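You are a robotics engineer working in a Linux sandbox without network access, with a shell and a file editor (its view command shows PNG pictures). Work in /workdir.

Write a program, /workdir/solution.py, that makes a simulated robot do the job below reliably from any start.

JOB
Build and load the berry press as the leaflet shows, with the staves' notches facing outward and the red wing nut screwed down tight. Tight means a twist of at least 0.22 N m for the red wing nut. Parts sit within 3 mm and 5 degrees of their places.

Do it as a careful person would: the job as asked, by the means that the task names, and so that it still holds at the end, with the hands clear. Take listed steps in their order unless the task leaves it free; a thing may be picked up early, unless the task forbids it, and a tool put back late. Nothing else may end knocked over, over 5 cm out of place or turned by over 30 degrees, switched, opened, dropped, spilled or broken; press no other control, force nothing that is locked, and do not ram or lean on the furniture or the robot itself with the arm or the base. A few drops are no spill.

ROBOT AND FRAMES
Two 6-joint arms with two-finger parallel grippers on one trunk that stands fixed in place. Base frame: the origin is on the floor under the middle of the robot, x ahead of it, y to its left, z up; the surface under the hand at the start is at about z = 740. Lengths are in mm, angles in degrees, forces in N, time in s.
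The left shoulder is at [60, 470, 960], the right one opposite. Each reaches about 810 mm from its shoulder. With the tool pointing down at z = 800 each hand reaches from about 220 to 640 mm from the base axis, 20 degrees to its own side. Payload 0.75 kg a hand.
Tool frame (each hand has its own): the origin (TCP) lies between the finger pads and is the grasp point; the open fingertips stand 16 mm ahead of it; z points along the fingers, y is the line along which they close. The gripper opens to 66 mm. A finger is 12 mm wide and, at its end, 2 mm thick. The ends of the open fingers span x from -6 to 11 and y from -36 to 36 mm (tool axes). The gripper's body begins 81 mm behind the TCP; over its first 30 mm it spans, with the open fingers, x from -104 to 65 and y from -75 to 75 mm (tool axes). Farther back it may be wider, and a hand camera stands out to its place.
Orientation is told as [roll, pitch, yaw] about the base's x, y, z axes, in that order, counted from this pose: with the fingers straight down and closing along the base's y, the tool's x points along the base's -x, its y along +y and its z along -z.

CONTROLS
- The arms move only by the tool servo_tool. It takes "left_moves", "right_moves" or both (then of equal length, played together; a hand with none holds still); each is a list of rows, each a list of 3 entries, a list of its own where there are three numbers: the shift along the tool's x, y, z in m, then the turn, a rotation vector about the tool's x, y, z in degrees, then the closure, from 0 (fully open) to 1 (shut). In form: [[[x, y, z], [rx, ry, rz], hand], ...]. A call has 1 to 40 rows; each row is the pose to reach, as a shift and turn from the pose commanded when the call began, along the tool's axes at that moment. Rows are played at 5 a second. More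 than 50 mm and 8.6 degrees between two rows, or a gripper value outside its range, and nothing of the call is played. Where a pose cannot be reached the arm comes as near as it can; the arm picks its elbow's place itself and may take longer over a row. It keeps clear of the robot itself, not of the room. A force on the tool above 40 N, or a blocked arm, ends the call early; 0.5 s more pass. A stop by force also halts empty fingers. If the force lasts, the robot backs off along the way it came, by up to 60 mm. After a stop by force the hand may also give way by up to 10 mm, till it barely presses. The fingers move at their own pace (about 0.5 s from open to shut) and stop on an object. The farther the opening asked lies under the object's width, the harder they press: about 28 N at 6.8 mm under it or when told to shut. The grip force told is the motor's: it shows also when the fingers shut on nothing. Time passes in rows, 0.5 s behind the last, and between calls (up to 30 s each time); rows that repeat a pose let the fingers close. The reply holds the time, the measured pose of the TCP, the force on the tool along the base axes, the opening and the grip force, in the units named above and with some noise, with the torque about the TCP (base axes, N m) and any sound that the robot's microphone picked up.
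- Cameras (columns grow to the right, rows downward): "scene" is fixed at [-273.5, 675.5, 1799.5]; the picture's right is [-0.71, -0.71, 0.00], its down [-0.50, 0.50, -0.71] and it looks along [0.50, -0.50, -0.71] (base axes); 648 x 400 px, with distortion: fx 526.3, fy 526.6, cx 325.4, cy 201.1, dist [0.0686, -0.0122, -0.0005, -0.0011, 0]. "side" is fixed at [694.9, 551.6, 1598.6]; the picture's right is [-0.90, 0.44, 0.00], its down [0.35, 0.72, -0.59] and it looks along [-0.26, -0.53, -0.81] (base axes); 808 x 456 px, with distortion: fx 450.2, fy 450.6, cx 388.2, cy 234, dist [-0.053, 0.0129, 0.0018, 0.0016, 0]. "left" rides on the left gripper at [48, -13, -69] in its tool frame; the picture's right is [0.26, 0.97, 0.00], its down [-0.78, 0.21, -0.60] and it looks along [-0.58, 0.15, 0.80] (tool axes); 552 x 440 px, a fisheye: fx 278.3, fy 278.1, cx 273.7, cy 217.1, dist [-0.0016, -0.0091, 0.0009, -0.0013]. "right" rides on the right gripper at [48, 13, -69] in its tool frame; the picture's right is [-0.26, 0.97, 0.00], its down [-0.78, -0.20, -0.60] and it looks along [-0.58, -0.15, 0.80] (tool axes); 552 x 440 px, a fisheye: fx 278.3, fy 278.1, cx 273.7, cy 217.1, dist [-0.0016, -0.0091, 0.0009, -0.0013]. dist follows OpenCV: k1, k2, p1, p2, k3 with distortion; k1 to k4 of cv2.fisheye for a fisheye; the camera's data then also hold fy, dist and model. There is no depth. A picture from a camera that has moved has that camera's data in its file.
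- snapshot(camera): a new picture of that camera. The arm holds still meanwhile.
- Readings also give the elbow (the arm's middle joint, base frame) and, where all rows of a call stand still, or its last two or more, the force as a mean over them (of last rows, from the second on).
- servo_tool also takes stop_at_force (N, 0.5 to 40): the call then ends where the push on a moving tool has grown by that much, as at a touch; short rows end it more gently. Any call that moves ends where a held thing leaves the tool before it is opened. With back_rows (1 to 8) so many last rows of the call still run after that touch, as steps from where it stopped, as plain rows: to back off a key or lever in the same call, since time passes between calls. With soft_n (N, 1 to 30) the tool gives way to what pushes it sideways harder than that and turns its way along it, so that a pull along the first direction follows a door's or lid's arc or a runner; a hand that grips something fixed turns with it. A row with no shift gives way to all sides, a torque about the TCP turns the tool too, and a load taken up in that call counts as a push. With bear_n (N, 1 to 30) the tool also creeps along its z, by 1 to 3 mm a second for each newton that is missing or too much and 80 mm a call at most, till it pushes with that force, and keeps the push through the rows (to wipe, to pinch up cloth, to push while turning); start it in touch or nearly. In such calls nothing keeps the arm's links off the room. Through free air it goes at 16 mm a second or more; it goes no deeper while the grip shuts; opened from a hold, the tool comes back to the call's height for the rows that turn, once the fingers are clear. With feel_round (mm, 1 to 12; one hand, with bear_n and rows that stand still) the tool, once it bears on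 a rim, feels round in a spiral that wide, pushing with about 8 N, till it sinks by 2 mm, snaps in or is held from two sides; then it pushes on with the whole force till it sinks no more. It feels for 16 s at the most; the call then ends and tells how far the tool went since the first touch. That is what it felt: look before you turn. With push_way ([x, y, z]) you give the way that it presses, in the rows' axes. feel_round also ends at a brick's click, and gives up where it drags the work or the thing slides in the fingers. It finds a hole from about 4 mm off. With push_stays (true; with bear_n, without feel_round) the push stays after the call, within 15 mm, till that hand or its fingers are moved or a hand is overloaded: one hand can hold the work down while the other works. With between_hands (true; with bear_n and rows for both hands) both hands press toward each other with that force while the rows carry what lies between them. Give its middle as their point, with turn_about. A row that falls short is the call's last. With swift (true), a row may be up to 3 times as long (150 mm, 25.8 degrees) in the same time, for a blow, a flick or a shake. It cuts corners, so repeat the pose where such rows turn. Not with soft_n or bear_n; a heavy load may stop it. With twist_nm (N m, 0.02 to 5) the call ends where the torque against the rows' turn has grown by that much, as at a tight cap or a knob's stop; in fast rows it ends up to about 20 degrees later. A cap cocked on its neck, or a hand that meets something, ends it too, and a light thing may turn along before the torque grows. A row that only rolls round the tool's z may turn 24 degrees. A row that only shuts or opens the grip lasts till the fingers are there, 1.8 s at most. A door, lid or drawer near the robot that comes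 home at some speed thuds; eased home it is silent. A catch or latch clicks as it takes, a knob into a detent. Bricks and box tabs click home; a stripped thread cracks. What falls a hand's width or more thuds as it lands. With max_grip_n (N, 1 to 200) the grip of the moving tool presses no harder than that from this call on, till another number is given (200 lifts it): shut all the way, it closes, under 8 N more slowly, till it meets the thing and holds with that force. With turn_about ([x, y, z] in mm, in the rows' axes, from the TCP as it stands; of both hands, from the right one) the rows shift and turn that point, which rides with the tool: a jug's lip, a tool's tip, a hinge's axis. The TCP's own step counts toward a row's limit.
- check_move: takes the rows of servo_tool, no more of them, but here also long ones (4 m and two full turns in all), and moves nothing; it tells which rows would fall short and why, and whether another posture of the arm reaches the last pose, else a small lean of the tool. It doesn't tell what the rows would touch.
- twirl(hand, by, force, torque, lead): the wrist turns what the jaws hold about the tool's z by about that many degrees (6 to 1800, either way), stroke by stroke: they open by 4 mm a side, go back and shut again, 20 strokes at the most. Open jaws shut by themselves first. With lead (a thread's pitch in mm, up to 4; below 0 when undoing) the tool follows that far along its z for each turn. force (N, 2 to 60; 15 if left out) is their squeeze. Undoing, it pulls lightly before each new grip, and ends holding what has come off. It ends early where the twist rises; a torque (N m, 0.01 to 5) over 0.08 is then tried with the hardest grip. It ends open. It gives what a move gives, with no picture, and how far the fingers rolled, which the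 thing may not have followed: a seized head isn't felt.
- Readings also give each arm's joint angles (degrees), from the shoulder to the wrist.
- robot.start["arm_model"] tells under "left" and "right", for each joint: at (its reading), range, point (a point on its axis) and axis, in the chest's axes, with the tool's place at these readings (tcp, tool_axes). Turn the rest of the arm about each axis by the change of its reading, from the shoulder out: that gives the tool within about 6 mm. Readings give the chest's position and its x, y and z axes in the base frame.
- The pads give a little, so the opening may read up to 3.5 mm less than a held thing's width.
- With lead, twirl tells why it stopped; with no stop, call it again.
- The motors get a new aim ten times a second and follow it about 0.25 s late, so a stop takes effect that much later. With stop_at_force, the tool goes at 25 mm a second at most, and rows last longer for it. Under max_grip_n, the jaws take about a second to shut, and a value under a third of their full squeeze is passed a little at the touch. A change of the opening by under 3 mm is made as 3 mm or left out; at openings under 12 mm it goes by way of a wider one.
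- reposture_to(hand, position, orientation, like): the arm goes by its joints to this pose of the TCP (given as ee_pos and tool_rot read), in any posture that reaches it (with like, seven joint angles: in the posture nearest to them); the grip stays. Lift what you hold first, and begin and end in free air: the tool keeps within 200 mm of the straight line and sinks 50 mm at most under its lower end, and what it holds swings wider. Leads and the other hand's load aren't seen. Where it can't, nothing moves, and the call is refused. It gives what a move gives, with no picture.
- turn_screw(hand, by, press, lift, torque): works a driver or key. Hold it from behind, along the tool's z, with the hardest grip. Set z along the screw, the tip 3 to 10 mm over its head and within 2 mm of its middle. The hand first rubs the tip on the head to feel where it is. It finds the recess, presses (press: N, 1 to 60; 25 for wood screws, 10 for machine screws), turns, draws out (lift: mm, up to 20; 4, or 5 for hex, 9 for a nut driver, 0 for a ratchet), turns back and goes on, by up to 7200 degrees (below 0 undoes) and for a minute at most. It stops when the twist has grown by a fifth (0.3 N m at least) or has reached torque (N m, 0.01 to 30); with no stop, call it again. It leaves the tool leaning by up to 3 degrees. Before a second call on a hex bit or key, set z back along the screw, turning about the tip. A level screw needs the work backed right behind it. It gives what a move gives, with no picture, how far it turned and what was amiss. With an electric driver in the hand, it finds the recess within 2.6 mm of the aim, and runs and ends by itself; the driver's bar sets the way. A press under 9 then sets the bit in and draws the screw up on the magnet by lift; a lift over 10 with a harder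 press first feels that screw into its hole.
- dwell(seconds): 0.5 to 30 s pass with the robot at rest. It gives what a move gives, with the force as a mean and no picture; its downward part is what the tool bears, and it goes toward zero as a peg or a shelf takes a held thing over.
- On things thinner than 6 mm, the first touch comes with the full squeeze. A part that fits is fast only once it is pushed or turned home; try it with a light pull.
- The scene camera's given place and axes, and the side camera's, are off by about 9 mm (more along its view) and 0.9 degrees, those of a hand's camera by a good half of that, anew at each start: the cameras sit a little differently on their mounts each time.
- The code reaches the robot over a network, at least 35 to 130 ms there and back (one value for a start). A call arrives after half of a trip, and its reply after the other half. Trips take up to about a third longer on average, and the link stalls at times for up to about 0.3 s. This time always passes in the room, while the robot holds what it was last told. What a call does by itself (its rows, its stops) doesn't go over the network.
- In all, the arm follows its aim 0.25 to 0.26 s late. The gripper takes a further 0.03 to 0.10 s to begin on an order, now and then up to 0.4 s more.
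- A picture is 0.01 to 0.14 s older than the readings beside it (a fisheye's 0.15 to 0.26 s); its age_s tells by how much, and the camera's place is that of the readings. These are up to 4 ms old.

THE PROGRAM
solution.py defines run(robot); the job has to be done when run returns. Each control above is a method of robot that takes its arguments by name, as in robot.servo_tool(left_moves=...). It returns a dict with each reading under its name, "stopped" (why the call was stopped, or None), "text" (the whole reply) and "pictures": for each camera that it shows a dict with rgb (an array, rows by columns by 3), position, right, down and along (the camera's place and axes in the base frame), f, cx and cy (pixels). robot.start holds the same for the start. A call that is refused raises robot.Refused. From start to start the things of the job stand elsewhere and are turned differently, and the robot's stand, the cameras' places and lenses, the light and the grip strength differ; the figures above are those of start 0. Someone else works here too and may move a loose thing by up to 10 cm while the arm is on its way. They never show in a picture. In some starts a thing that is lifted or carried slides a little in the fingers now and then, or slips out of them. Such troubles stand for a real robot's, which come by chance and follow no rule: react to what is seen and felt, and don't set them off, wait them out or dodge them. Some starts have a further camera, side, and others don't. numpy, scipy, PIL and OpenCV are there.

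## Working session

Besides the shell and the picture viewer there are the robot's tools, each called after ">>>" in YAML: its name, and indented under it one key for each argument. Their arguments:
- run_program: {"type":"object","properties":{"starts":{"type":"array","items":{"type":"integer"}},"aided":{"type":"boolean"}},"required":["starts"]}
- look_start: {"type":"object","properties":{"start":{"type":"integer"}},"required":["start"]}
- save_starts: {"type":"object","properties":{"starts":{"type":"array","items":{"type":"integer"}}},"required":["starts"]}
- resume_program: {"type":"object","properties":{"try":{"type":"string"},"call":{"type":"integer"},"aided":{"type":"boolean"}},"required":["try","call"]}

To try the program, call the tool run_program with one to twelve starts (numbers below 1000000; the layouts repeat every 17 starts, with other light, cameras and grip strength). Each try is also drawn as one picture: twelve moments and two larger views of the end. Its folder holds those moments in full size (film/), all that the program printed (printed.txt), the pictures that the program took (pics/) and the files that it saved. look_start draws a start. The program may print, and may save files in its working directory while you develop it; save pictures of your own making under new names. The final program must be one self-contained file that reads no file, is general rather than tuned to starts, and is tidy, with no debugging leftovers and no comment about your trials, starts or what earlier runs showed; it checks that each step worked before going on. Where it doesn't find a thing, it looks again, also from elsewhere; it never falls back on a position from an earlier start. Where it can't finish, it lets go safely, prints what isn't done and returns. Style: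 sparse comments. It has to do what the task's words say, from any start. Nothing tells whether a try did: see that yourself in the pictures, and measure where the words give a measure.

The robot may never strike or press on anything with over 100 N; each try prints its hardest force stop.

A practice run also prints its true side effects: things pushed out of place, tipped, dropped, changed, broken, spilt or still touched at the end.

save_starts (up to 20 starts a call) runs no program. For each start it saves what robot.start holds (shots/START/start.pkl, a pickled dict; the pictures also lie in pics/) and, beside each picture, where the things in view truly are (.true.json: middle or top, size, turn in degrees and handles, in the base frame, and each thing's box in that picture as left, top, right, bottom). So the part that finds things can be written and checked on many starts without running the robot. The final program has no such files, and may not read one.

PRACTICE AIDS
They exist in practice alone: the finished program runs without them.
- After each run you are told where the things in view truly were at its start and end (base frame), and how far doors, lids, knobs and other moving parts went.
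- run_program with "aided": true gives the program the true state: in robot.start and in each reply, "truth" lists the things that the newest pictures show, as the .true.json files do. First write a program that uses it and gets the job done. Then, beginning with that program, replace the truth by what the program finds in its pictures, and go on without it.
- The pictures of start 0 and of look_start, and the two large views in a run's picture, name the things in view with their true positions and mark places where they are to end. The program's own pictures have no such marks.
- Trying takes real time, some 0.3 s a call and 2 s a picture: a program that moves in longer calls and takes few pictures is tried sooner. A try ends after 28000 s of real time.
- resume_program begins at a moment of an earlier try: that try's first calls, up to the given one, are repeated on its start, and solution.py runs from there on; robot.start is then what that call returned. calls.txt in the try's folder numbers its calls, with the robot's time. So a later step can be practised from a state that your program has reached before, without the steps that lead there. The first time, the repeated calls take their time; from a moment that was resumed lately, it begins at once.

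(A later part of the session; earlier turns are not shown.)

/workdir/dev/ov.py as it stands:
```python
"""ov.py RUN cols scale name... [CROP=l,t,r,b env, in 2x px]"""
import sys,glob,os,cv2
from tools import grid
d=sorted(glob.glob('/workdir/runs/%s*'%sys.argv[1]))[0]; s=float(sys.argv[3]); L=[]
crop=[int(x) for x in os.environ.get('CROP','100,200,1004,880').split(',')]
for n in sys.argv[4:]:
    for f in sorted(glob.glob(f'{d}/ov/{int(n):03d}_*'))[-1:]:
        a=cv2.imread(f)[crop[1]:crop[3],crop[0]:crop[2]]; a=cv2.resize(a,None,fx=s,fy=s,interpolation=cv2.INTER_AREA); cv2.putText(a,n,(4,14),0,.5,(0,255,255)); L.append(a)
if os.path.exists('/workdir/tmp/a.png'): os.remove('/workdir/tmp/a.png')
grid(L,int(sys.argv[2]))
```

>>> run_program:
  starts: [17,19,20,25,27,33]

```text
start 17: the program ran to its end; ended at 1564 s after 984 calls; force stops 0; side effects: none; picture: runs/022_start17/film.png
truly, at the start (base frame, mm): press base middle [372.0, 18.0, 848.0], turned -84.0 degrees; oak stave middle [458.0, 373.0, 795.0], turned -63.0 degrees; oak stave middle [479.0, 334.0, 795.0], turned -63.0 degrees; oak stave middle [499.0, 295.0, 795.0], turned -63.0 degrees; oak stave middle [519.0, 255.0, 795.0], turned -63.0 degrees; oak stave middle [539.0, 216.0, 795.0], turned -63.0 degrees; oak stave middle [512.0, 400.0, 795.0], turned -63.0 degrees; oak stave middle [532.0, 361.0, 795.0], turned -63.0 degrees; oak stave middle [552.0, 322.0, 795.0], turned -63.0 degrees; oak stave middle [572.0, 283.0, 795.0], turned -63.0 degrees; oak stave middle [592.0, 244.0, 795.0], turned -63.0 degrees; green hoop middle [291.0, 272.0, 748.0], turned -82.0 degrees; pulp bag middle [336.0, -188.0, 775.0], turned -89.0 degrees; half board middle [301.0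, -461.0, 760.0], turned -73.0 degrees; press block middle [383.0, -319.0, 758.0], turned 79.0 degrees; pulp bag middle [266.0, -189.0, 775.0], turned 91.0 degrees
truly, at the end (base frame, mm): press base middle [320.0, 63.0, 848.0], turned -81.0 degrees; oak stave middle [266.0, 55.0, 837.0], turned -81.0 degrees; oak stave middle [283.0, 21.0, 837.0], turned -45.0 degrees; oak stave middle [318.0, 3.0, 837.0], turned -9.0 degrees; oak stave middle [384.0, 36.0, 837.0], turned 61.0 degrees; oak stave middle [356.0, 9.0, 837.0], turned 27.0 degrees; oak stave middle [391.0, 74.0, 837.0], turned 99.0 degrees; oak stave middle [373.0, 108.0, 837.0], turned 135.0 degrees; oak stave middle [338.0, 126.0, 838.0], turned 171.0 degrees; oak stave middle [272.0, 94.0, 837.0], turned -117.0 degrees; oak stave middle [300.0, 120.0, 838.0], turned -154.0 degrees; green hoop middle [328.0, 66.0, 875.0], turned -81.0 degrees; pulp bag middle [297.0, 61.0, 821.0], turned 96.0 degrees; half board middle [302.0, 61.0, 872.0], turned 99.0 degrees; press block middle [331.0, 43.0, 884.0], turned 98.0 degrees; pulp bag middle [358.0, 68.0, 821.0], turned -83.0 degrees
Not finished: the wing nut would not come tight

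start 19: the program ran to its end; ended at 792 s after 509 calls; force stops 0; side effects: none; picture: runs/022_start19/film.png
truly, at the start (base frame, mm): press base middle [453.0, 164.0, 848.0], turned -84.0 degrees; oak stave middle [494.0, 549.0, 795.0], turned -91.0 degrees; oak stave middle [493.0, 505.0, 795.0], turned -91.0 degrees; oak stave middle [492.0, 461.0, 795.0], turned -91.0 degrees; oak stave middle [491.0, 417.0, 795.0], turned -91.0 degrees; oak stave middle [490.0, 373.0, 795.0], turned -91.0 degrees; oak stave middle [554.0, 548.0, 795.0], turned -91.0 degrees; oak stave middle [553.0, 504.0, 795.0], turned -91.0 degrees; oak stave middle [552.0, 460.0, 795.0], turned -91.0 degrees; oak stave middle [551.0, 416.0, 795.0], turned -91.0 degrees; oak stave middle [550.0, 372.0, 795.0], turned -91.0 degrees; green hoop middle [336.0, 445.0, 748.0], turned -89.0 degrees; pulp bag middle [336.0, -64.0, 775.0], turned -104.0 degrees; half board middle [371.0, -217.0, 760.0], turned -83.0 degrees; press block middle [484.0, 3.0, 758.0], turned 132.0 degrees; pulp bag middle [268.0, -47.0, 775.0], turned 76.0 degrees
truly, at the end (base frame, mm): press base middle [439.0, 174.0, 848.0], turned -83.0 degrees; oak stave middle [502.0, 144.0, 837.0], turned 62.0 degrees; oak stave middle [493.0, 218.0, 838.0], turned 134.0 degrees; oak stave middle [421.0, 231.0, 838.0], turned -155.0 degrees; oak stave middle [402.0, 131.0, 838.0], turned -47.0 degrees; oak stave middle [474.0, 118.0, 837.0], turned 24.0 degrees; oak stave middle [509.0, 183.0, 837.0], turned 98.0 degrees; oak stave middle [459.0, 236.0, 838.0], turned 169.0 degrees; oak stave middle [392.0, 204.0, 837.0], turned -119.0 degrees; oak stave middle [385.0, 167.0, 837.0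], turned -83.0 degrees; oak stave middle [436.0, 113.0, 837.0], turned -11.0 degrees; green hoop middle [447.0, 173.0, 875.0], turned -83.0 degrees; pulp bag middle [479.0, 178.0, 821.0], turned -82.0 degrees; half board middle [475.0, 179.0, 872.0], turned -82.0 degrees; press block middle [484.0, 3.0, 758.0], turned 132.0 degrees; pulp bag middle [418.0, 172.0, 821.0], turned 99.0 degrees
Not finished: no way was found to move the half board

start 20: the program ran to its end; ended at 637 s after 414 calls; force stops 0; side effects: none; picture: runs/022_start20/film.png
truly, at the start (base frame, mm): press base middle [378.0, -57.0, 848.0], turned -89.0 degrees; oak stave middle [531.0, 282.0, 795.0], turned -90.0 degrees; oak stave middle [531.0, 238.0, 795.0], turned -90.0 degrees; oak stave middle [531.0, 194.0, 795.0], turned -90.0 degrees; oak stave middle [531.0, 150.0, 795.0], turned -90.0 degrees; oak stave middle [531.0, 106.0, 795.0], turned -90.0 degrees; oak stave middle [591.0, 282.0, 795.0], turned -90.0 degrees; oak stave middle [591.0, 238.0, 795.0], turned -90.0 degrees; oak stave middle [591.0, 194.0, 795.0], turned -90.0 degrees; oak stave middle [591.0, 150.0, 795.0], turned -90.0 degrees; oak stave middle [591.0, 106.0, 795.0], turned -90.0 degrees; green hoop middle [372.0, 237.0, 748.0], turned -99.0 degrees; pulp bag middle [423.0, -265.0, 775.0], turned -85.0 degrees; half board middle [264.0, -538.0, 760.0], turned 87.0 degrees; press block middle [590.0, -11.0, 758.0], turned 23.0 degrees; pulp bag middle [353.0, -271.0, 775.0], turned 95.0 degrees
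truly, at the end (base frame, mm): press base middle [307.0, 35.0, 848.0], turned -89.0 degrees; oak stave middle [367.0, -1.0, 838.0], turned 56.0 degrees; oak stave middle [378.0, 36.0, 838.0], turned 92.0 degrees; oak stave middle [297.0, -25.0, 838.0], turned -17.0 degrees; oak stave middle [265.0, -3.0, 838.0], turned -54.0 degrees; oak stave middle [252.0, 34.0, 838.0], turned -89.0 degrees; oak stave middle [336.0, -24.0, 838.0], turned 19.0 degrees; oak stave middle [366.0, 73.0, 838.0], turned 127.0 degrees; oak stave middle [333.0, 96.0, 838.0], turned 163.0 degrees; oak stave middle [263.0, 72.0, 838.0], turned -124.0 degrees; oak stave middle [588.0, 106.0, 795.0], turned -90.0 degrees; green hoop middle [372.0, 237.0, 748.0], turned -99.0 degrees; pulp bag middle [287.0, 36.0, 821.0], turned 89.0 degrees; half board middle [264.0, -538.0, 760.0], turned 87.0 degrees; press block middle [590.0, -11.0, 758.0], turned 23.0 degrees; pulp bag middle [343.0, 37.0, 821.0], turned -89.0 degrees
Not finished: no way was found to move the stave

start 25: the program ran to its end; ended at 1886 s after 1267 calls; force stops 1, the hardest at 40 N; side effects: none; picture: runs/022_start25/film.png
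truly, at the start (base frame, mm): press base middle [456.0, 134.0, 848.0], turned -88.0 degrees; oak stave middle [557.0, 459.0, 795.0], turned -95.0 degrees; oak stave middle [554.0, 415.0, 795.0], turned -95.0 degrees; oak stave middle [550.0, 371.0, 795.0], turned -95.0 degrees; oak stave middle [547.0, 327.0, 795.0], turned -95.0 degrees; oak stave middle [543.0, 284.0, 795.0], turned -95.0 degrees; oak stave middle [617.0, 454.0, 795.0], turned -95.0 degrees; oak stave middle [614.0, 410.0, 795.0], turned -95.0 degrees; oak stave middle [610.0, 366.0, 795.0], turned -95.0 degrees; oak stave middle [607.0, 323.0, 795.0], turned -95.0 degrees; oak stave middle [603.0, 279.0, 795.0], turned -95.0 degrees; green hoop middle [415.0, 388.0, 748.0], turned -87.0 degrees; pulp bag middle [421.0, -117.0, 775.0], turned -87.0 degrees; half board middle [359.0, -314.0, 760.0], turned -92.0 degrees; press block middle [594.0, -76.0, 758.0], turned 89.0 degrees; pulp bag middle [351.0, -121.0, 775.0], turned 93.0 degrees
truly, at the end (base frame, mm): press base middle [434.0, 152.0, 848.0], turned -87.0 degrees; oak stave middle [494.0, 118.0, 837.0], turned 57.0 degrees; oak stave middle [459.0, 213.0, 837.0], turned 165.0 degrees; oak stave middle [394.0, 113.0, 837.0], turned -51.0 degrees; oak stave middle [426.0, 91.0, 837.0], turned -15.0 degrees; oak stave middle [464.0, 94.0, 837.0], turned 21.0 degrees; oak stave middle [505.0, 155.0, 837.0], turned 92.0 degrees; oak stave middle [491.0, 191.0, 837.0], turned 128.0 degrees; oak stave middle [420.0, 211.0, 837.0], turned -160.0 degrees; oak stave middle [379.0, 149.0, 837.0], turned -88.0 degrees; oak stave middle [389.0, 186.0, 837.0], turned -123.0 degrees; green hoop middle [441.0, 153.0, 875.0], turned -88.0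 degrees; pulp bag middle [473.0, 154.0, 821.0], turned -88.0 degrees; half board middle [469.0, 152.0, 872.0], turned -87.0 degrees; press block middle [443.0, 126.0, 884.0], turned -87.0 degrees; pulp bag middle [411.0, 148.0, 821.0], turned 98.0 degrees
Not finished: the wing nut would not come tight

start 27: the program ran to its end; ended at 376 s after 248 calls; force stops 0; side effects: none; picture: runs/022_start27/film.png
truly, at the start (base frame, mm): press base middle [415.0, -19.0, 848.0], turned -96.0 degrees; oak stave middle [541.0, 371.0, 795.0], turned -110.0 degrees; oak stave middle [526.0, 329.0, 795.0], turned -110.0 degrees; oak stave middle [511.0, 288.0, 795.0], turned -110.0 degrees; oak stave middle [497.0, 247.0, 795.0], turned -110.0 degrees; oak stave middle [482.0, 205.0, 795.0], turned -110.0 degrees; oak stave middle [598.0, 351.0, 795.0], turned -110.0 degrees; oak stave middle [583.0, 309.0, 795.0], turned -110.0 degrees; oak stave middle [568.0, 268.0, 795.0], turned -110.0 degrees; oak stave middle [553.0, 226.0, 795.0], turned -110.0 degrees; oak stave middle [538.0, 185.0, 795.0], turned -110.0 degrees; green hoop middle [361.0, 201.0, 748.0], turned -89.0 degrees; pulp bag middle [404.0, -219.0, 775.0], turned -92.0 degrees; half board middle [505.0, -501.0, 760.0], turned 159.0 degrees; press block middle [628.0, -226.0, 758.0], turned -2.0 degrees; pulp bag middle [334.0, -216.0, 775.0], turned 88.0 degrees
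truly, at the end (base frame, mm): press base middle [341.0, 78.0, 848.0], turned -97.0 degrees; oak stave middle [541.0, 371.0, 795.0], turned -110.0 degrees; oak stave middle [526.0, 329.0, 795.0], turned -110.0 degrees; oak stave middle [511.0, 288.0, 795.0], turned -110.0 degrees; oak stave middle [497.0, 247.0, 795.0], turned -110.0 degrees; oak stave middle [482.0, 205.0, 795.0], turned -110.0 degrees; oak stave middle [598.0, 351.0, 795.0], turned -110.0 degrees; oak stave middle [583.0, 309.0, 795.0], turned -110.0 degrees; oak stave middle [568.0, 268.0, 795.0], turned -110.0 degrees; oak stave middle [553.0, 226.0, 795.0], turned -110.0 degrees; oak stave middle [538.0, 185.0, 795.0], turned -110.0 degrees; green hoop middle [357.0, 316.0, 748.0], turned 0.0 degrees; pulp bag middle [318.0, 71.0, 824.0], turned 99.0 degrees; half board middle [505.0, -501.0, 760.0], turned 159.0 degrees; press block middle [628.0, -226.0, 758.0], turned -2.0 degrees; pulp bag middle [379.0, 74.0, 821.0], turned -99.0 degrees
Not finished: no way was found to move the pulp bag

start 33: the program ran to its end; ended at 1483 s after 950 calls; force stops 0; side effects: none; picture: runs/022_start33/film.png
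truly, at the start (base frame, mm): press base middle [341.0, -31.0, 848.0], turned -89.0 degrees; oak stave middle [484.0, 341.0, 795.0], turned -122.0 degrees; oak stave middle [461.0, 304.0, 795.0], turned -122.0 degrees; oak stave middle [437.0, 266.0, 795.0], turned -122.0 degrees; oak stave middle [414.0, 229.0, 795.0], turned -122.0 degrees; oak stave middle [391.0, 191.0, 795.0], turned -122.0 degrees; oak stave middle [535.0, 310.0, 795.0], turned -122.0 degrees; oak stave middle [512.0, 272.0, 795.0], turned -122.0 degrees; oak stave middle [489.0, 235.0, 795.0], turned -122.0 degrees; oak stave middle [466.0, 197.0, 795.0], turned -122.0 degrees; oak stave middle [442.0, 160.0, 795.0], turned -122.0 degrees; green hoop middle [247.0, 248.0, 748.0], turned -104.0 degrees; pulp bag middle [299.0, -260.0, 775.0], turned -93.0 degrees; half board middle [238.0, -477.0, 760.0], turned -73.0 degrees; press block middle [443.0, -427.0, 758.0], turned 111.0 degrees; pulp bag middle [229.0, -256.0, 775.0], turned 87.0 degrees
truly, at the end (base frame, mm): press base middle [298.0, 44.0, 848.0], turned -89.0 degrees; oak stave middle [357.0, 8.0, 838.0], turned 54.0 degrees; oak stave middle [356.0, 81.0, 837.0], turned 126.0 degrees; oak stave middle [286.0, 103.0, 837.0], turned -161.0 degrees; oak stave middle [256.0, 6.0, 838.0], turned -55.0 degrees; oak stave middle [327.0, -16.0, 837.0], turned 19.0 degrees; oak stave middle [369.0, 45.0, 838.0], turned 91.0 degrees; oak stave middle [325.0, 104.0, 837.0], turned 165.0 degrees; oak stave middle [256.0, 80.0, 838.0], turned -124.0 degrees; oak stave middle [244.0, 43.0, 838.0], turned -89.0 degrees; oak stave middle [288.0, -16.0, 837.0], turned -18.0 degrees; green hoop middle [309.0, 44.0, 875.0], turned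 -88.0 degrees; pulp bag middle [337.0, 43.0, 821.0], turned -88.0 degrees; half board middle [334.0, 43.0, 872.0], turned -92.0 degrees; press block middle [305.0, 20.0, 884.0], turned -89.0 degrees; pulp bag middle [276.0, 44.0, 821.0], turned 89.0 degrees
Not finished: the wing nut would not come tight
```

```bash
cd /workdir; ./lg 022_start17 'nut|stroke|STOP|SOUND|SHORT' | head -60
```

```text
[30 35] found wing nut [478 -336.4 740 0 0 114.1] 1.01
[625 1017] plan wing nut 0 cost 2.9 37 [22]
[627 1023] sight wing nut score 0.63 merit 0.54 [0.7 -0.1 0 0 0 -0.2] [0.1 -0.3 -0.2 0.1 -0.1 0]
[643 1050] PLACED wing nut score 0.60 merit 0.54 [0.3 0.6 -1.9 0.8 0] 
[643 1050] MARK wing nut real 1338
[648 1060] nut 0.48 [-0.3 -0.2 192.2 0.4 1.6 149.2] [0 0] [-0.9 -0.8]
[653 1072] stroke 289.77 33.60 [-0.5 0.6 -1.7] [0 -1.4 -0.2] [-0.12, 0.05, 0.09] False
[658 1077] nut 0.59 [-0.3 0.4 191.8 -1.2 1.7 -137.8] [2 4] [-0.5 -1.3]
[667 1092] stroke 183.26 33.60 [-0.5 -0.3 -1.2] [-0.2 0.5 -0.3] [0.4, -0.02, 0.05] False
[672 1098] nut 0.58 [-0.4 0.3 190.9 1.5 1.1 38.8] [0 0] [0.2 -0.2]
[676 1106] stroke 179.27 33.60 [0 -0.1 -1.5] [0.1 -0.7 3.9] [0.32, -0.01, 0.0] False
[681 1112] nut 0.56 [-0.3 0.2 189.9 -1.1 1.5 -142.2] [0 0] [0.1 -1.7]
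[686 1122] stroke 178.00 33.60 [-0.5 -0.3 -2.7] [-3.8 3.6 1.9] [0.14, -0.4, 0.05] False
[691 1128] nut 0.56 [-0.6 0.4 189.1 1.7 1.3 39.5] [0 0] [0.3 -0.2]
[695 1137] stroke 180.18 33.60 [-0.6 0.3 -0.7] [-3.8 5.6 4.4] [0.2, -0.21, 0.04] False
[700 1144] nut 0.56 [-0.4 0.2 188.5 -1.5 1.5 -138.7] [0 0] [0.6 1.9]
[704 1153] stroke 181.95 33.60 [-0.5 -0.5 -2.9] [-0.9 0 1.4] [0.12, -0.18, 0.07] False
[709 1159] nut 0.51 [-0.4 0.3 187.9 1.2 1.1 38] [0 0] [0.6 -1.4]
[716 1171] stroke 178.84 33.60 [0.4 -1 -0.6] [8.7 -13.8 5] [0.36, 0.0, 0.04] False
[721 1177] nut 0.55 [-0.5 0.4 186.4 -1.5 2.4 -141] [0 0] [-0.4 -0.1]
[725 1185] stroke 179.19 33.60 [-0.4 -0.3 -2.3] [-2.7 4.3 0.9] [0.12, -0.15, 0.04] False
[730 1192] nut 0.56 [-0.5 0.4 185.8 1.6 1.2 39.8] [0 0] [0.6 -0.1]
[734 1200] stroke 180.51 33.60 [-1 0.1 -0.8] [-5.1 5 3.2] [0.03, -0.32, 0.02] False
[739 1207] nut 0.55 [-0.4 0.4 184.7 -1.4 2.1 -141.4] [0 0] [0 -0.7]
[744 1226] stroke 179.14 33.60 [0.4 -1.1 -1.9] [4.7 -6.6 6.4] [0.23, 0.11, 0.08] False
[749 1232] nut 0.55 [-0.5 0.4 183.7 1.7 1.2 38.8] [0 0] [0.1 -0.6]
[755 1251] stroke 179.60 33.60 [-0.1 -0.6 0] [2.2 -4.2 0.1] [0.24, 0.08, 0.06] False
[760 1257] nut 0.57 [-0.4 0.4 182.2 -1 1.9 -141] [0 0] [-0.3 -0.2]
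[766 1277] STOPPED stopped in row 28 (left hand): the torque grew by the amount asked; the commanded pose is now the measured one
[766 1277] stroke 165.72 32.60 [0.2 -0.2 -0.7] [3.4 -4.7 3.6] [0.19, 0.22, -0.14] False
[772 1284] nut 0.67 [-0.1 -0.3 182.1 -0.3 0.7 71.2] [0 16] [0.9 2]
[778 1295] STOPPED stopped in row 9 (left hand): the torque grew by the amount asked; the commanded pose is now the measured one
[778 1295] stroke 19.48 32.60 [-0.9 0.3 -0.2] [-0.3 0 1.3] [-0.01, -0.06, -0.04] False
[784 1300] nut 0.67 [-0.1 -0.3 182 -0.3 0.7 69.8] [0 20] [0 -1.9]
[788 1308] STOPPED stopped in row 8 (left hand): the torque grew by the amount asked; the commanded pose is now the measured one
[788 1308] stroke 18.18 32.60 [-1.3 0.2 -0.8] [0.5 -1.4 1.6] [0.06, 0.09, -0.12] False
[794 1314] nut 0.67 [-0.1 -0.2 181.8 -0.3 0.6 69.4] [0 16] [-0.1 1.8]
[800 1323] STOPPED stopped in row 8 (left hand): the torque grew by the amount asked; the commanded pose is now the measured one
[800 1323] stroke 16.50 32.60 [0.4 -0.8 -0.6] [1.3 -0.8 2.5] [0.15, 0.22, -0.16] False
[806 1329] nut 0.64 [0 -0.3 181.8 -0.5 0.6 69.4] [0 16] [0.1 0.4]
[812 1339] STOPPED stopped in row 8 (left hand): the torque grew by the amount asked; the commanded pose is now the measured one
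[812 1339] stroke 17.36 32.40 [-0.1 -0.5 1.3] [-0.2 -0.2 1.9] [0.06, 0.11, -0.09] False
[818 1345] nut 0.67 [-0.1 -0.2 181.9 -0.3 0.8 68.8] [0 16] [0.2 0.8]
[824 1354] STOPPED stopped in row 8 (left hand): the torque grew by the amount asked; the commanded pose is now the measured one
[824 1354] stroke 16.51 32.40 [0.5 -0.1 1.1] [0.8 0.6 0.7] [0.1, 0.24, -0.18] False
[830 1360] nut 0.68 [-0.1 -0.2 181.9 -0.2 0.6 68.9] [0 16] [0.1 0.6]
[838 1372] STOPPED stopped in row 8 (left hand): the torque grew by the amount asked; the commanded pose is now the measured one
[838 1372] stroke 17.34 32.60 [0.1 -0.5 -0.9] [0.1 -0.8 1.6] [0.12, 0.09, -0.11] False
[844 1378] nut 0.67 [-0.2 -0.2 181.9 -0.4 0.7 68.5] [0 16] [0.1 1]
[849 1386] STOPPED stopped in row 8 (left hand): the torque grew by the amount asked; the commanded pose is now the measured one
[849 1386] stroke 16.77 32.60 [0.6 -0.6 0.3] [1.2 0.1 1.6] [0.15, 0.15, -0.14] False
[855 1392] nut 0.67 [-0.1 -0.2 181.9 -0.3 0.6 68.4] [0 16] [0.1 0.6]
[860 1401] STOPPED stopped in row 8 (left hand): the torque grew by the amount asked; the commanded pose is now the measured one
[860 1401] stroke 17.50 32.60 [-0.2 -0.1 -0.5] [0.9 -0.7 1.2] [0.17, 0.17, -0.14] False
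[866 1407] nut 0.65 [-0.1 -0.3 181.9 -0.5 0.6 68.1] [0 16] [0.2 1.2]
[871 1415] STOPPED stopped in row 8 (left hand): the torque grew by the amount asked; the commanded pose is now the measured one
[871 1415] stroke 16.86 32.60 [0.2 -0.3 -1.2] [0.7 -0.1 2.1] [0.08, 0.07, -0.15] False
[877 1421] nut 0.64 [-0.1 -0.2 182 -0.3 0.7 67.9] [0 16] [0.2 0.7]
[882 1429] STOPPED stopped in row 8 (left hand): the torque grew by the amount asked; the commanded pose is now the measured one
[882 1429] stroke 16.94 32.40 [0.2 -0.3 0] [-0.1 -0.2 2.4] [0.13, 0.14, -0.16] False
```

```bash
cd /workdir; for r in 25 33; do W=110 ./lg 022_start$r 'nut|stroke|SOUND|SHORT' | awk 'NR>2' | awk '/stroke/{n++} n<3 || (n>8 && n<14)' | cut -d' ' -f3-; echo; done;  ./lg 022_start25 'STOP|RECOV|LOST|AMISS' | grep -v "torque grew" | cut -c1-130
```

```text
sight wing nut score 0.58 merit 0.55 [-0.8 -2.3 0 0 0 -0.6] [0.3 1 -2 0.2 0 0]
plan wing nut 0 cost 1.3 23 [34]
sight wing nut score 0.59 merit 0.50 [1.8 -1.4 0 0 0 -0.1] [-0.6 -0.8 3.2 -0.2 0.5 0]
PLACED wing nut score 0.62 merit 0.53 [0 -0.1 -0.1 3.2 0] 
MARK wing nut real 1722
nut 0.55 [-0.2 0 192.5 0.4 0.8 45.5] [-4 0] [1.6 -0.2]
stroke 164.25 33.40 [0.9 -0.5 -1.4] [-2.5 2.1 -0.4] [-0.1, 0.09, 0.05] False
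nut 0.58 [-0.6 0 192.3 -1.9 1.3 -117.7] [0 0] [0.9 1]
stroke 181.10 33.40 [0.7 -0.4 0] [2.9 -2.3 0.3] [-0.01, 0.09, 0.05] False
nut 0.58 [-0.6 0 191.8 1 1.7 63.3] [0 0] [0.6 2.1]
stroke 176.28 33.40 [2.2 -0.6 -0.9] [3.6 -2.4 2.6] [0.02, 0.41, 0.07] False
nut 0.58 [-0.6 0.1 185 -1.9 1.5 -118.8] [0 0] [-0.1 -0.2]
stroke 180.02 33.00 [3.2 -1 -1.7] [3.8 -3.8 0.6] [0.15, 0.08, 0.05] False
nut 0.60 [-0.6 0.2 184.1 1.5 1.6 60.3] [0 0] [0.2 -0.9]
stroke 179.51 33.20 [2.3 -0.7 0.4] [3.5 -2.8 3.7] [0.26, 0.17, 0.04] False
nut 0.51 [0 -0.3 182.8 -0.8 -0.6 -122.7] [0 -4] [-0.1 0.5]
stroke 176.38 33.40 [1.8 -0.6 -1] [4 -3.3 4.2] [0.24, -0.03, 0.02] False
nut 0.58 [-0.5 0 181.9 0.7 1.5 62.6] [0 0] [0.2 1.7]
stroke 53.59 32.60 [0.5 1.5 -0.1] [-3.9 4.5 -2.5] [-0.28, -0.27, -0.06] False
nut 0.61 [0 0 181.5 -0.1 -0.3 29.7] [-2 20] [2 0.7]

plan wing nut 0 cost 1.6 43 [17]
sight wing nut score 0.64 merit 0.57 [0.4 -1.1 0 0 0 0] [0 -0.5 1.2 0.1 -0.5 0]
PLACED wing nut score 0.60 merit 0.54 [0.3 0.1 -2.5 1.1 0] 
MARK wing nut real 1265
nut 0.52 [-0.1 -0.2 192 -0.2 1.4 149.2] [-2 0] [1.4 -0.9]
stroke 288.79 33.50 [0.6 0.3 -0.7] [-3.9 6.8 0.8] [-0.38, -0.1, 0.01] False
nut 0.60 [-0.3 0 191.7 -1.5 0.7 -136] [0 4] [1.6 -0.5]
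stroke 184.06 33.50 [0.9 -1 0.4] [-0.5 1.4 0] [-0.24, -0.08, 0.05] False
nut 0.57 [-0.5 0.4 190.7 1.6 1.3 40.2] [0 0] [0.2 0.3]
stroke 180.54 33.50 [1.9 -1.9 -2.2] [4.3 -6.8 5.8] [0.12, 0.34, 0.08] False
nut 0.58 [-0.3 0.4 183.8 -1.4 2.1 -139.5] [0 0] [-0.2 0.2]
stroke 180.38 33.50 [0.9 -1.3 -0.1] [3.8 -5.8 -0.1] [0.38, -0.1, 0.06] False
nut 0.57 [-0.3 0.6 182.5 1.8 0.9 39.4] [0 0] [-0.1 -0.7]
stroke 179.02 33.50 [-0.7 0.5 -0.1] [1.8 -2 0.8] [0.07, -0.04, 0.05] False
nut 0.53 [-0.4 0.4 182.1 -1.1 2.3 -139.8] [2 0] [-1.3 -0.2]
stroke 126.10 32.00 [4.9 0.3 -1.6] [-1.8 3.6 -3.2] [0.05, 0.15, 0.0] False
nut 0.62 [0 -0.2 181.6 -0.5 0.4 126.1] [-2 32] [2.3 0]
stroke 18.11 32.80 [-0.1 0.1 -0.2] [-2.6 5.6 0.5] [-0.38, -0.11, -0.12] False
nut 0.59 [-0.1 -0.1 181.8 -0.2 0.5 126] [0 16] [0.3 2]

[42 82] STOPPED stopped in row 1 (left hand): the force on the tool passed its limit at 40 N (the readings are from after the stop
[119 182] PLACED pulp bag score 0.65 merit 0.39 [-2.5 -2.6 -2 2.5 -0.2] AMISS
[146 220] mate pulp bag score 0.73 merit 0.40 [0.4 1.1 -1.5 0.9 -5] AMISS
[176 260] mate pulp bag score 0.70 merit 0.44 [-1.1 2.9 -2.5 1.9 -2.1] AMISS
[176 260] PLACED pulp bag score 0.82 merit 0.70 [2 1.3 0 0.6 -1.8] AMISS
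[205 295] mate pulp bag score 0.72 merit 0.49 [-1.2 3 -2.4 1.8 -2.2] AMISS
[230 331] PLACED pulp bag score 0.86 merit 0.78 [-1.6 1.4 -1.3 0.4 4.3] AMISS
[230 331] mate pulp bag score 0.71 merit 0.37 [-1.3 2.9 -0.8 1.4 -0.3] AMISS
[263 374] mate pulp bag score 0.79 merit 0.50 [-1.7 2.6 -2.6 2 4] AMISS
[298 418] PLACED pulp bag score 0.88 merit 0.79 [-2.3 1.7 -1.4 0.4 4.9] AMISS
[741 1117] PLACED block score 0.60 merit 0.15 [-4.5 -0.1 0.4 1.2 -0.2] AMISS
[786 1174] mate block score 0.68 merit 0.33 [-0.2 2 4.9 1.1 -0.6] AMISS
[817 1218] mate block score 0.71 merit 0.36 [-0.3 -1 4.9 1.2 -1] AMISS
```

```bash
cd /workdir; W=120 ./lg 022_start27 'move|plan|PLACED|mate|sunk|gate|STOP|RECOV|LOST|gripped' | sed -n '7,70p'
```

```text
[91 168] gate [0.3 -0.7 -0.4 -0.7 -1.6 0.4]
[92 170] sunk to 7.50 [3.9 -1.4 -7.7 -0.9 -1.7 0] [3.9 4.5 3.6]
[98 175] gate [1 0.8 1.9 1.5 -0.5 -0.8]
[104 181] gate [0.1 -0.4 0 0.8 0.2 -0.2]
[105 183] sunk to 0.50 [-0.3 -0.3 -0.8 0.6 0.4 -0.3] [5.2 7.4 1.4]
[110 189] PLACED pulp bag score 0.86 merit 0.69 [-0.2 1 -0.8 0.3 2.2] 
[110 189] plan pulp bag 1 cost 8.8 20 [90]
[110 189] move right 42 lean 35 [405 -216.6 744] [321.9 81.7 790] True
[116 198] gripped 36.70 34.70 15.50 [-1.4 -0.4 0.1 -0.2 -0.1 0.2]
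[124 215] gate [-0.4 -1.9 2.2 1.2 0.8 -0.6]
[126 216] gate [-0.6 0.1 0 1.3 0.5 0.1]
[127 219] sunk to 7.50 [-0.9 0.2 -10.9 0.8 0.8 0] [-0.6 0.2 2.8]
[135 226] gate [0 -0.8 -2.9 0.5 1.7 -0.9]
[136 228] sunk to 0.50 [-0.4 -0.5 2.3 0.6 2.1 -1.4] [4.8 9.3 5.7]
[146 240] mate pulp bag score 0.56 merit 0.19 [-1.2 2.6 -0.6 1 1.1] AMISS
[146 240] PLACED pulp bag score 0.53 merit 0.24 [0 0.8 -4.2 2.3 1.3] 
[146 240] plan pulp bag 0 cost 8.0 21 [27]
[146 240] move left 84 lean 24 [382.6 75 789.4] [380.4 74.2 790] True
[153 256] gripped 33.30 33.62 15.60 [-0.2 1.1 -0.9 0.1 0.3 -0.1]
[159 264] gate [0.3 2.7 2.1 2.3 -0.4 0.6]
[163 268] gate [0.5 0.2 0.3 0.2 -0.5 0.5]
[164 270] sunk to 7.50 [1.5 0.1 -8.8 0.2 -0.6 0.8] [0.9 -0.8 2.5]
[168 273] gate [1.1 0.2 0.8 0.5 -0.2 0.3]
[173 277] gate [-0.8 1.4 0.5 0.3 0.3 0.1]
[175 278] gate [0.1 0.5 0.9 0.3 -0.2 -0.1]
[176 280] sunk to 0.50 [0.6 1.3 0.6 0.4 -0.2 0.1] [-0.9 -1 3.6]
[185 290] PLACED pulp bag score 0.75 merit 0.52 [0.4 0.8 -1.8 1.2 -1.8] 
[185 290] mate pulp bag score 0.60 merit 0.33 [-3.8 2.5 -4.1 2 2.6] AMISS
[185 290] plan pulp bag 1 cost 8.3 21 [12]
[185 290] move left 82 lean 13 [318 78.6 786] [321.9 81.7 790] True
[191 303] gripped 34.30 33.62 16.20 [1 2.3 -1.5 0.2 0.1 -0.1]
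[193 307] STOPPED stopped in row 5 (left hand): the held thing left the tool; the commanded pose is now the measured one
[193 307] RECOVER pulp bag held dropped [322 51.6 983.8] 7.00
[197 313] LOST pulp bag [322.4 82.7 744]
[247 372] plan pulp bag 1 cost inf 21 [0]
```

```bash
cd /workdir; W=120 ./lg 022_start25 'move|PLACED|mate|sunk|gate|STOP|RECOV|LOST|grip|settled' | awk -F'[][ ]' '$2>=205 && $2<=231'; cd dev; cat bagtrack.py; python3 cl.py 022_start25 220 230 | cut -c1-170
```

```text
[205 295] mate pulp bag score 0.72 merit 0.49 [-1.2 3 -2.4 1.8 -2.2] AMISS
[205 295] PLACED pulp bag score 0.82 merit 0.72 [-1 1.4 -0.1 2.2 -0.5] 
[205 295] move left 82 lean 13 [410.1 156.6 787.6] [413.7 157.4 790] True
[210 305] settled [-0.6 0.7 -0.8 -0.3 0.1 0]
[211 307] settled [1.3 -0.6 -0.4 0 0 0]
[212 309] gripped 34.10 33.62 16.10 [0.7 2.5 -0.2 0.1 0 0.1]
[215 314] grip 0.84 [-2.8 -0.8 0.6 -0.8 4.3 -1.2]
[220 321] settled [-0.8 0.6 -1.2 -0.1 0.6 0.1]
[221 321] grip 0.80 [0.2 0 0 -0.2 -0.2 0.2]
[221 321] gate [-0.7 0.6 -0.1 -0.1 0.8 0.2]
[222 323] sunk to 7.50 [-1.2 0.8 -8.2 -0.1 0.8 0] [0.4 -1.6 3.4]
[223 324] settled [0.5 0.4 0.4 -0.1 0.1 0.3]
[224 324] grip 0.81 [0 0 -0.1 -0.5 -0.2 0]
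[224 324] gate [0.2 0.5 0 0 0.7 0.3]
[225 325] sunk to 0.50 [0.7 0.1 -3.5 -0.2 0.6 0.4] [-3.6 0.9 6.9]
[225 325] settled [0.7 0.1 0 -0.2 0.6 0.4]
[230 331] PLACED pulp bag score 0.86 merit 0.78 [-1.6 1.4 -1.3 0.4 4.3] AMISS
[230 331] mate pulp bag score 0.71 merit 0.37 [-1.3 2.9 -0.8 1.4 -0.3] AMISS
[230 331] move left 82 lean 13 [475.9 162.3 789.2] [472.6 161.4 790] True
"""bagtrack.py RUN first last : pose of both bags in all looks"""
import sys; sys.path.insert(0,'/workdir/dev')
from replay import *
import replay
replay.log=lambda *a:0
run=sys.argv[1]
for c,(n,kw,o) in calls(run).items():
    if n!='snapshot' or not int(sys.argv[2])<=c<=int(sys.argv[3]): continue
    b=state(run,c)
    if norm((b.arm.tool[:3,3]-b.base[:3,3])[:2])>100: continue
    B=[t for t in b.of(BAG) if t.seat]
    view,bodies=b.look(b.arm,{t:(2,2,.5,1,1,4) for t in B},True,14)
    print(c,b.arm.side[0],b.arm.held.kind.name[:5] if b.arm.held else '-','%.2f'%bodies['press'].score,*['| %d %s %.2f'%(SEATS[BAG].index(t.seat),offset(inv(b.base@t.seat.at)@bodies[t].T)[[0,1,5]],bodies[t].score) for t in sorted(B,key=lambda t:SEATS[BAG].index(t.seat))])
220 321 l servo 2 rows to 0 -0 -0 | 0 0 -0 | 1.00  -> 413.9 118.7 863.3 | 2 8 -91 F -0 -0 -3 T -0.14 -0.04 -0.08 w 34.1 16.0 
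221 snap left
222 323 l servo 7 rows to -2 -2 23 | 0 0 0 | 1.00  -> 414.4 118.4 849.9 | 2 8 -91 F 0 -2 3 T 0.22 0.15 0.04 w 34.1 15.5 
223 324 l servo 3 rows to 2 -2 4 | 1 0 0 | 1.00  -> 413.2 118.9 846.2 | 1 8 -92 F -0 -1 1 T -0.05 -0.14 -0.09 w 34.1 15.8 
224 snap left
225 325 l servo 3 rows to -2 1 4 | -0 -0 -0 | 1.00  -> 412.7 119.1 844.6 | 1 8 -92 F -4 1 7 T 0.48 0.12 0.01 w 34.1 15.2 
226 326 l servo 1 rows to -3 0 -10 | -1 -0 0 | 1.00  -> 412.7 119.1 844.7 | 1 8 -92 F -2 2 -2 T -0.02 0.13 0.03 w 34.1 16.3 
227 328 l servo 3 rows to 0 0 0 | 0 0 0 | 0.32 {'max_grip_n': 200} -> 412.9 118.9 844.8 | 1 8 -92 F -4 5 -1 T -0.08 0.01 0.00 w 45.1 0.1 
228 329 l servo 6 rows to -2 3 -54 | -1 -1 -0 | 0.32  -> 414.1 111.2 886.6 | 1 8 -91 F 3 -1 -6 T -0.19 -0.26 -0.05 w 45.1 0.2 
229 331 l servo 3 rows to 0 0 0 | 0 0 0 | 0.00 {'max_grip_n': 200} -> 415.0 110.1 890.0 | 1 7 -92 F 8 -8 -3 T 0.04 -0.06 -0.04 w 66.0 0.1 
230 snap left
```

```bash
cd /workdir/dev; CROP=200,230,904,800 python3 ov.py 022_start25 2 0.8 221 224 230 298; python3 bagtrack.py 022_start25 100 400
```

```text
104 l pulp  0.75 | 0 [-0.3 -1.2 -3. ] 0.84
106 l pulp  0.70 | 0 [-0.5 -1.2 -2.8] 0.83
108 l pulp  0.73 | 0 [-0.5 -1.2 -3. ] 0.86
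111 l pulp  0.69 | 0 [-0.8 -1.2 -3.4] 0.78
119 l - 0.71 | 0 [-0.4  0.3 -3.3] 0.59 | 1 [-0.2 -1.9 -0. ] 0.55
122 l - 0.71 | 0 [-0.4  0.5 -5.5] 0.67 | 1 [-3.4 -3.9 -0.7] 0.72
128 l pulp  0.76 | 0 [-1.3 -1.  -2.8] 0.69
134 l pulp  0.74 | 0 [-1.7 -0.7 -1.7] 0.72
140 l pulp  0.72 | 0 [ 0.6  0.4 -1.1] 0.51
146 l - 0.71 | 0 [-0.6  0.9 -5.6] 0.69 | 1 [-0.2  1.4 -2. ] 0.85
149 l - 0.66 | 0 [ 0.1  1.8 -6. ] 0.82 | 1 [-0.4  3.2 -1.3] 0.77
155 l pulp  0.75 | 1 [ 0.2  2.4 -1.6] 0.75
158 l pulp  0.73 | 1 [1.5 2.  0.2] 0.68
161 l pulp  0.73 | 1 [ 1.7  2.3 -0.2] 0.73
164 l pulp  0.74 | 1 [ 1.7  2.4 -0.4] 0.75
169 l pulp  0.72 | 1 [ 0.8  2.3 -2.1] 0.69
176 l - 0.70 | 0 [ 2.   1.3 -1.8] 0.82 | 1 [-0.5  3.  -1.8] 0.73
178 l - 0.69 | 0 [ 1.5  1.3 -2.1] 0.81 | 1 [-0.4  4.4 -0.7] 0.78
184 l pulp  0.74 | 1 [-0.2  4.6 -1.4] 0.81
188 l pulp  0.73 | 1 [-0.1  4.8 -1. ] 0.76
191 l pulp  0.72 | 1 [ 0.2  4.5 -1.7] 0.69
193 l pulp  0.73 | 1 [-0.   4.7 -1.5] 0.73
205 l - 0.67 | 0 [-1.   1.8 -0.6] 0.82 | 1 [-0.3  3.6 -2.2] 0.73
208 l - 0.73 | 0 [-0.7  2.6 -0.1] 0.66 | 1 [ 0.7  3.1 -1.6] 0.84
215 l pulp  0.72 | 0 [ 0.2  0.4 -2.1] 0.73
221 l pulp  0.72 | 0 [0.2 1.2 1.4] 0.70
224 l pulp  0.71 | 0 [0.7 1.4 1.5] 0.69
230 l - 0.73 | 0 [-0.7  2.6 -0.3] 0.62 | 1 [-1.3  1.1  4.4] 0.85
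233 l - 0.69 | 0 [-0.   2.6 -0.6] 0.87 | 1 [-2.3  3.   3.4] 0.69
240 l pulp  0.73 | 1 [-1.6  2.6  4.5] 0.70
246 l pulp  0.73 | 1 [-2.5  2.7  6.2] 0.75
248 l pulp  0.75 | 1 [-2.4  2.5  6.1] 0.73
255 l pulp  0.72 | 1 [-1.3  3.   5.9] 0.59
263 l - 0.71 | 0 [ 0.4  0.6 -1.3] 0.88 | 1 [-1.8  3.1  4.1] 0.74
266 l - 0.73 | 0 [-0.1  3.   0.3] 0.76 | 1 [-0.8  3.1  5. ] 0.86
275 l pulp  0.77 | 0 [ 0.1  2.5 -0.6] 0.80
281 l pulp  0.75 | 0 [ 0.   2.8 -0.2] 0.74
284 l pulp  0.72 | 0 [ 0.1  2.4 -0.5] 0.72
286 l pulp  0.71 | 0 [ 0.1  2.4 -0.5] 0.72
288 l pulp  0.70 | 0 [-0.   2.4 -0.3] 0.71
298 l - 0.71 | 0 [ 0.5  2.3 -0.3] 0.77 | 1 [-2.3  1.7  5. ] 0.88
307 l stave 0.66 | 0 [ 1.   1.3 -0.6] 0.72 | 1 [-2.3  2.5  6.4] 0.72
312 l stave 0.65 | 0 [ 1.3  1.6 -0.6] 0.77 | 1 [-2.3  3.3  4.6] 0.75
317 l stave 0.65 | 0 [ 1.5  1.5 -0.6] 0.76 | 1 [-2.4  2.9  4.7] 0.76
323 l - 0.63 | 0 [ 0.9  1.5 -1. ] 0.79 | 1 [-2.3  3.4  4.2] 0.73
333 l stave 0.67 | 0 [ 0.3  1.9 -0.7] 0.53 | 1 [-1.8  1.3  5.3] 0.73
337 l stave 0.67 | 0 [ 0.7  1.9 -0.8] 0.45 | 1 [-1.7  1.2  5.3] 0.69
343 l - 0.65 | 0 [ 0.5  1.8 -0.9] 0.46 | 1 [-2.   1.3  5.3] 0.68
353 l stave 0.58 | 0 [ 0.6  1.5 -1. ] 0.79 | 1 [-3.   3.5  4.9] 0.77
361 l stave 0.60 | 0 [ 0.4  1.5 -1. ] 0.81 | 1 [-3.   2.9  5.5] 0.74
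363 l stave 0.59 | 0 [ 0.5  1.5 -1. ] 0.82 | 1 [-3.2  3.1  5.3] 0.76
366 l stave 0.59 | 0 [ 0.5  1.6 -1. ] 0.81 | 1 [-3.1  3.3  5.2] 0.76
372 l - 0.60 | 0 [ 0.5  1.8 -1. ] 0.81 | 1 [-3.3  3.   5.1] 0.71
382 l stave 0.72 | 0 [ 0.3  2.3 -0. ] 0.79 | 1 [-1.6  1.7  5.1] 0.70
389 l stave 0.73 | 0 [0.5 2.1 0.1] 0.81 | 1 [-1.8  1.5  5. ] 0.68
392 l stave 0.72 | 0 [0.5 2.1 0.2] 0.77 | 1 [-1.8  1.5  5. ] 0.68
398 l - 0.68 | 0 [0.1 2.6 0.3] 0.68 | 1 [-1.7  1.5  5. ] 0.73
```

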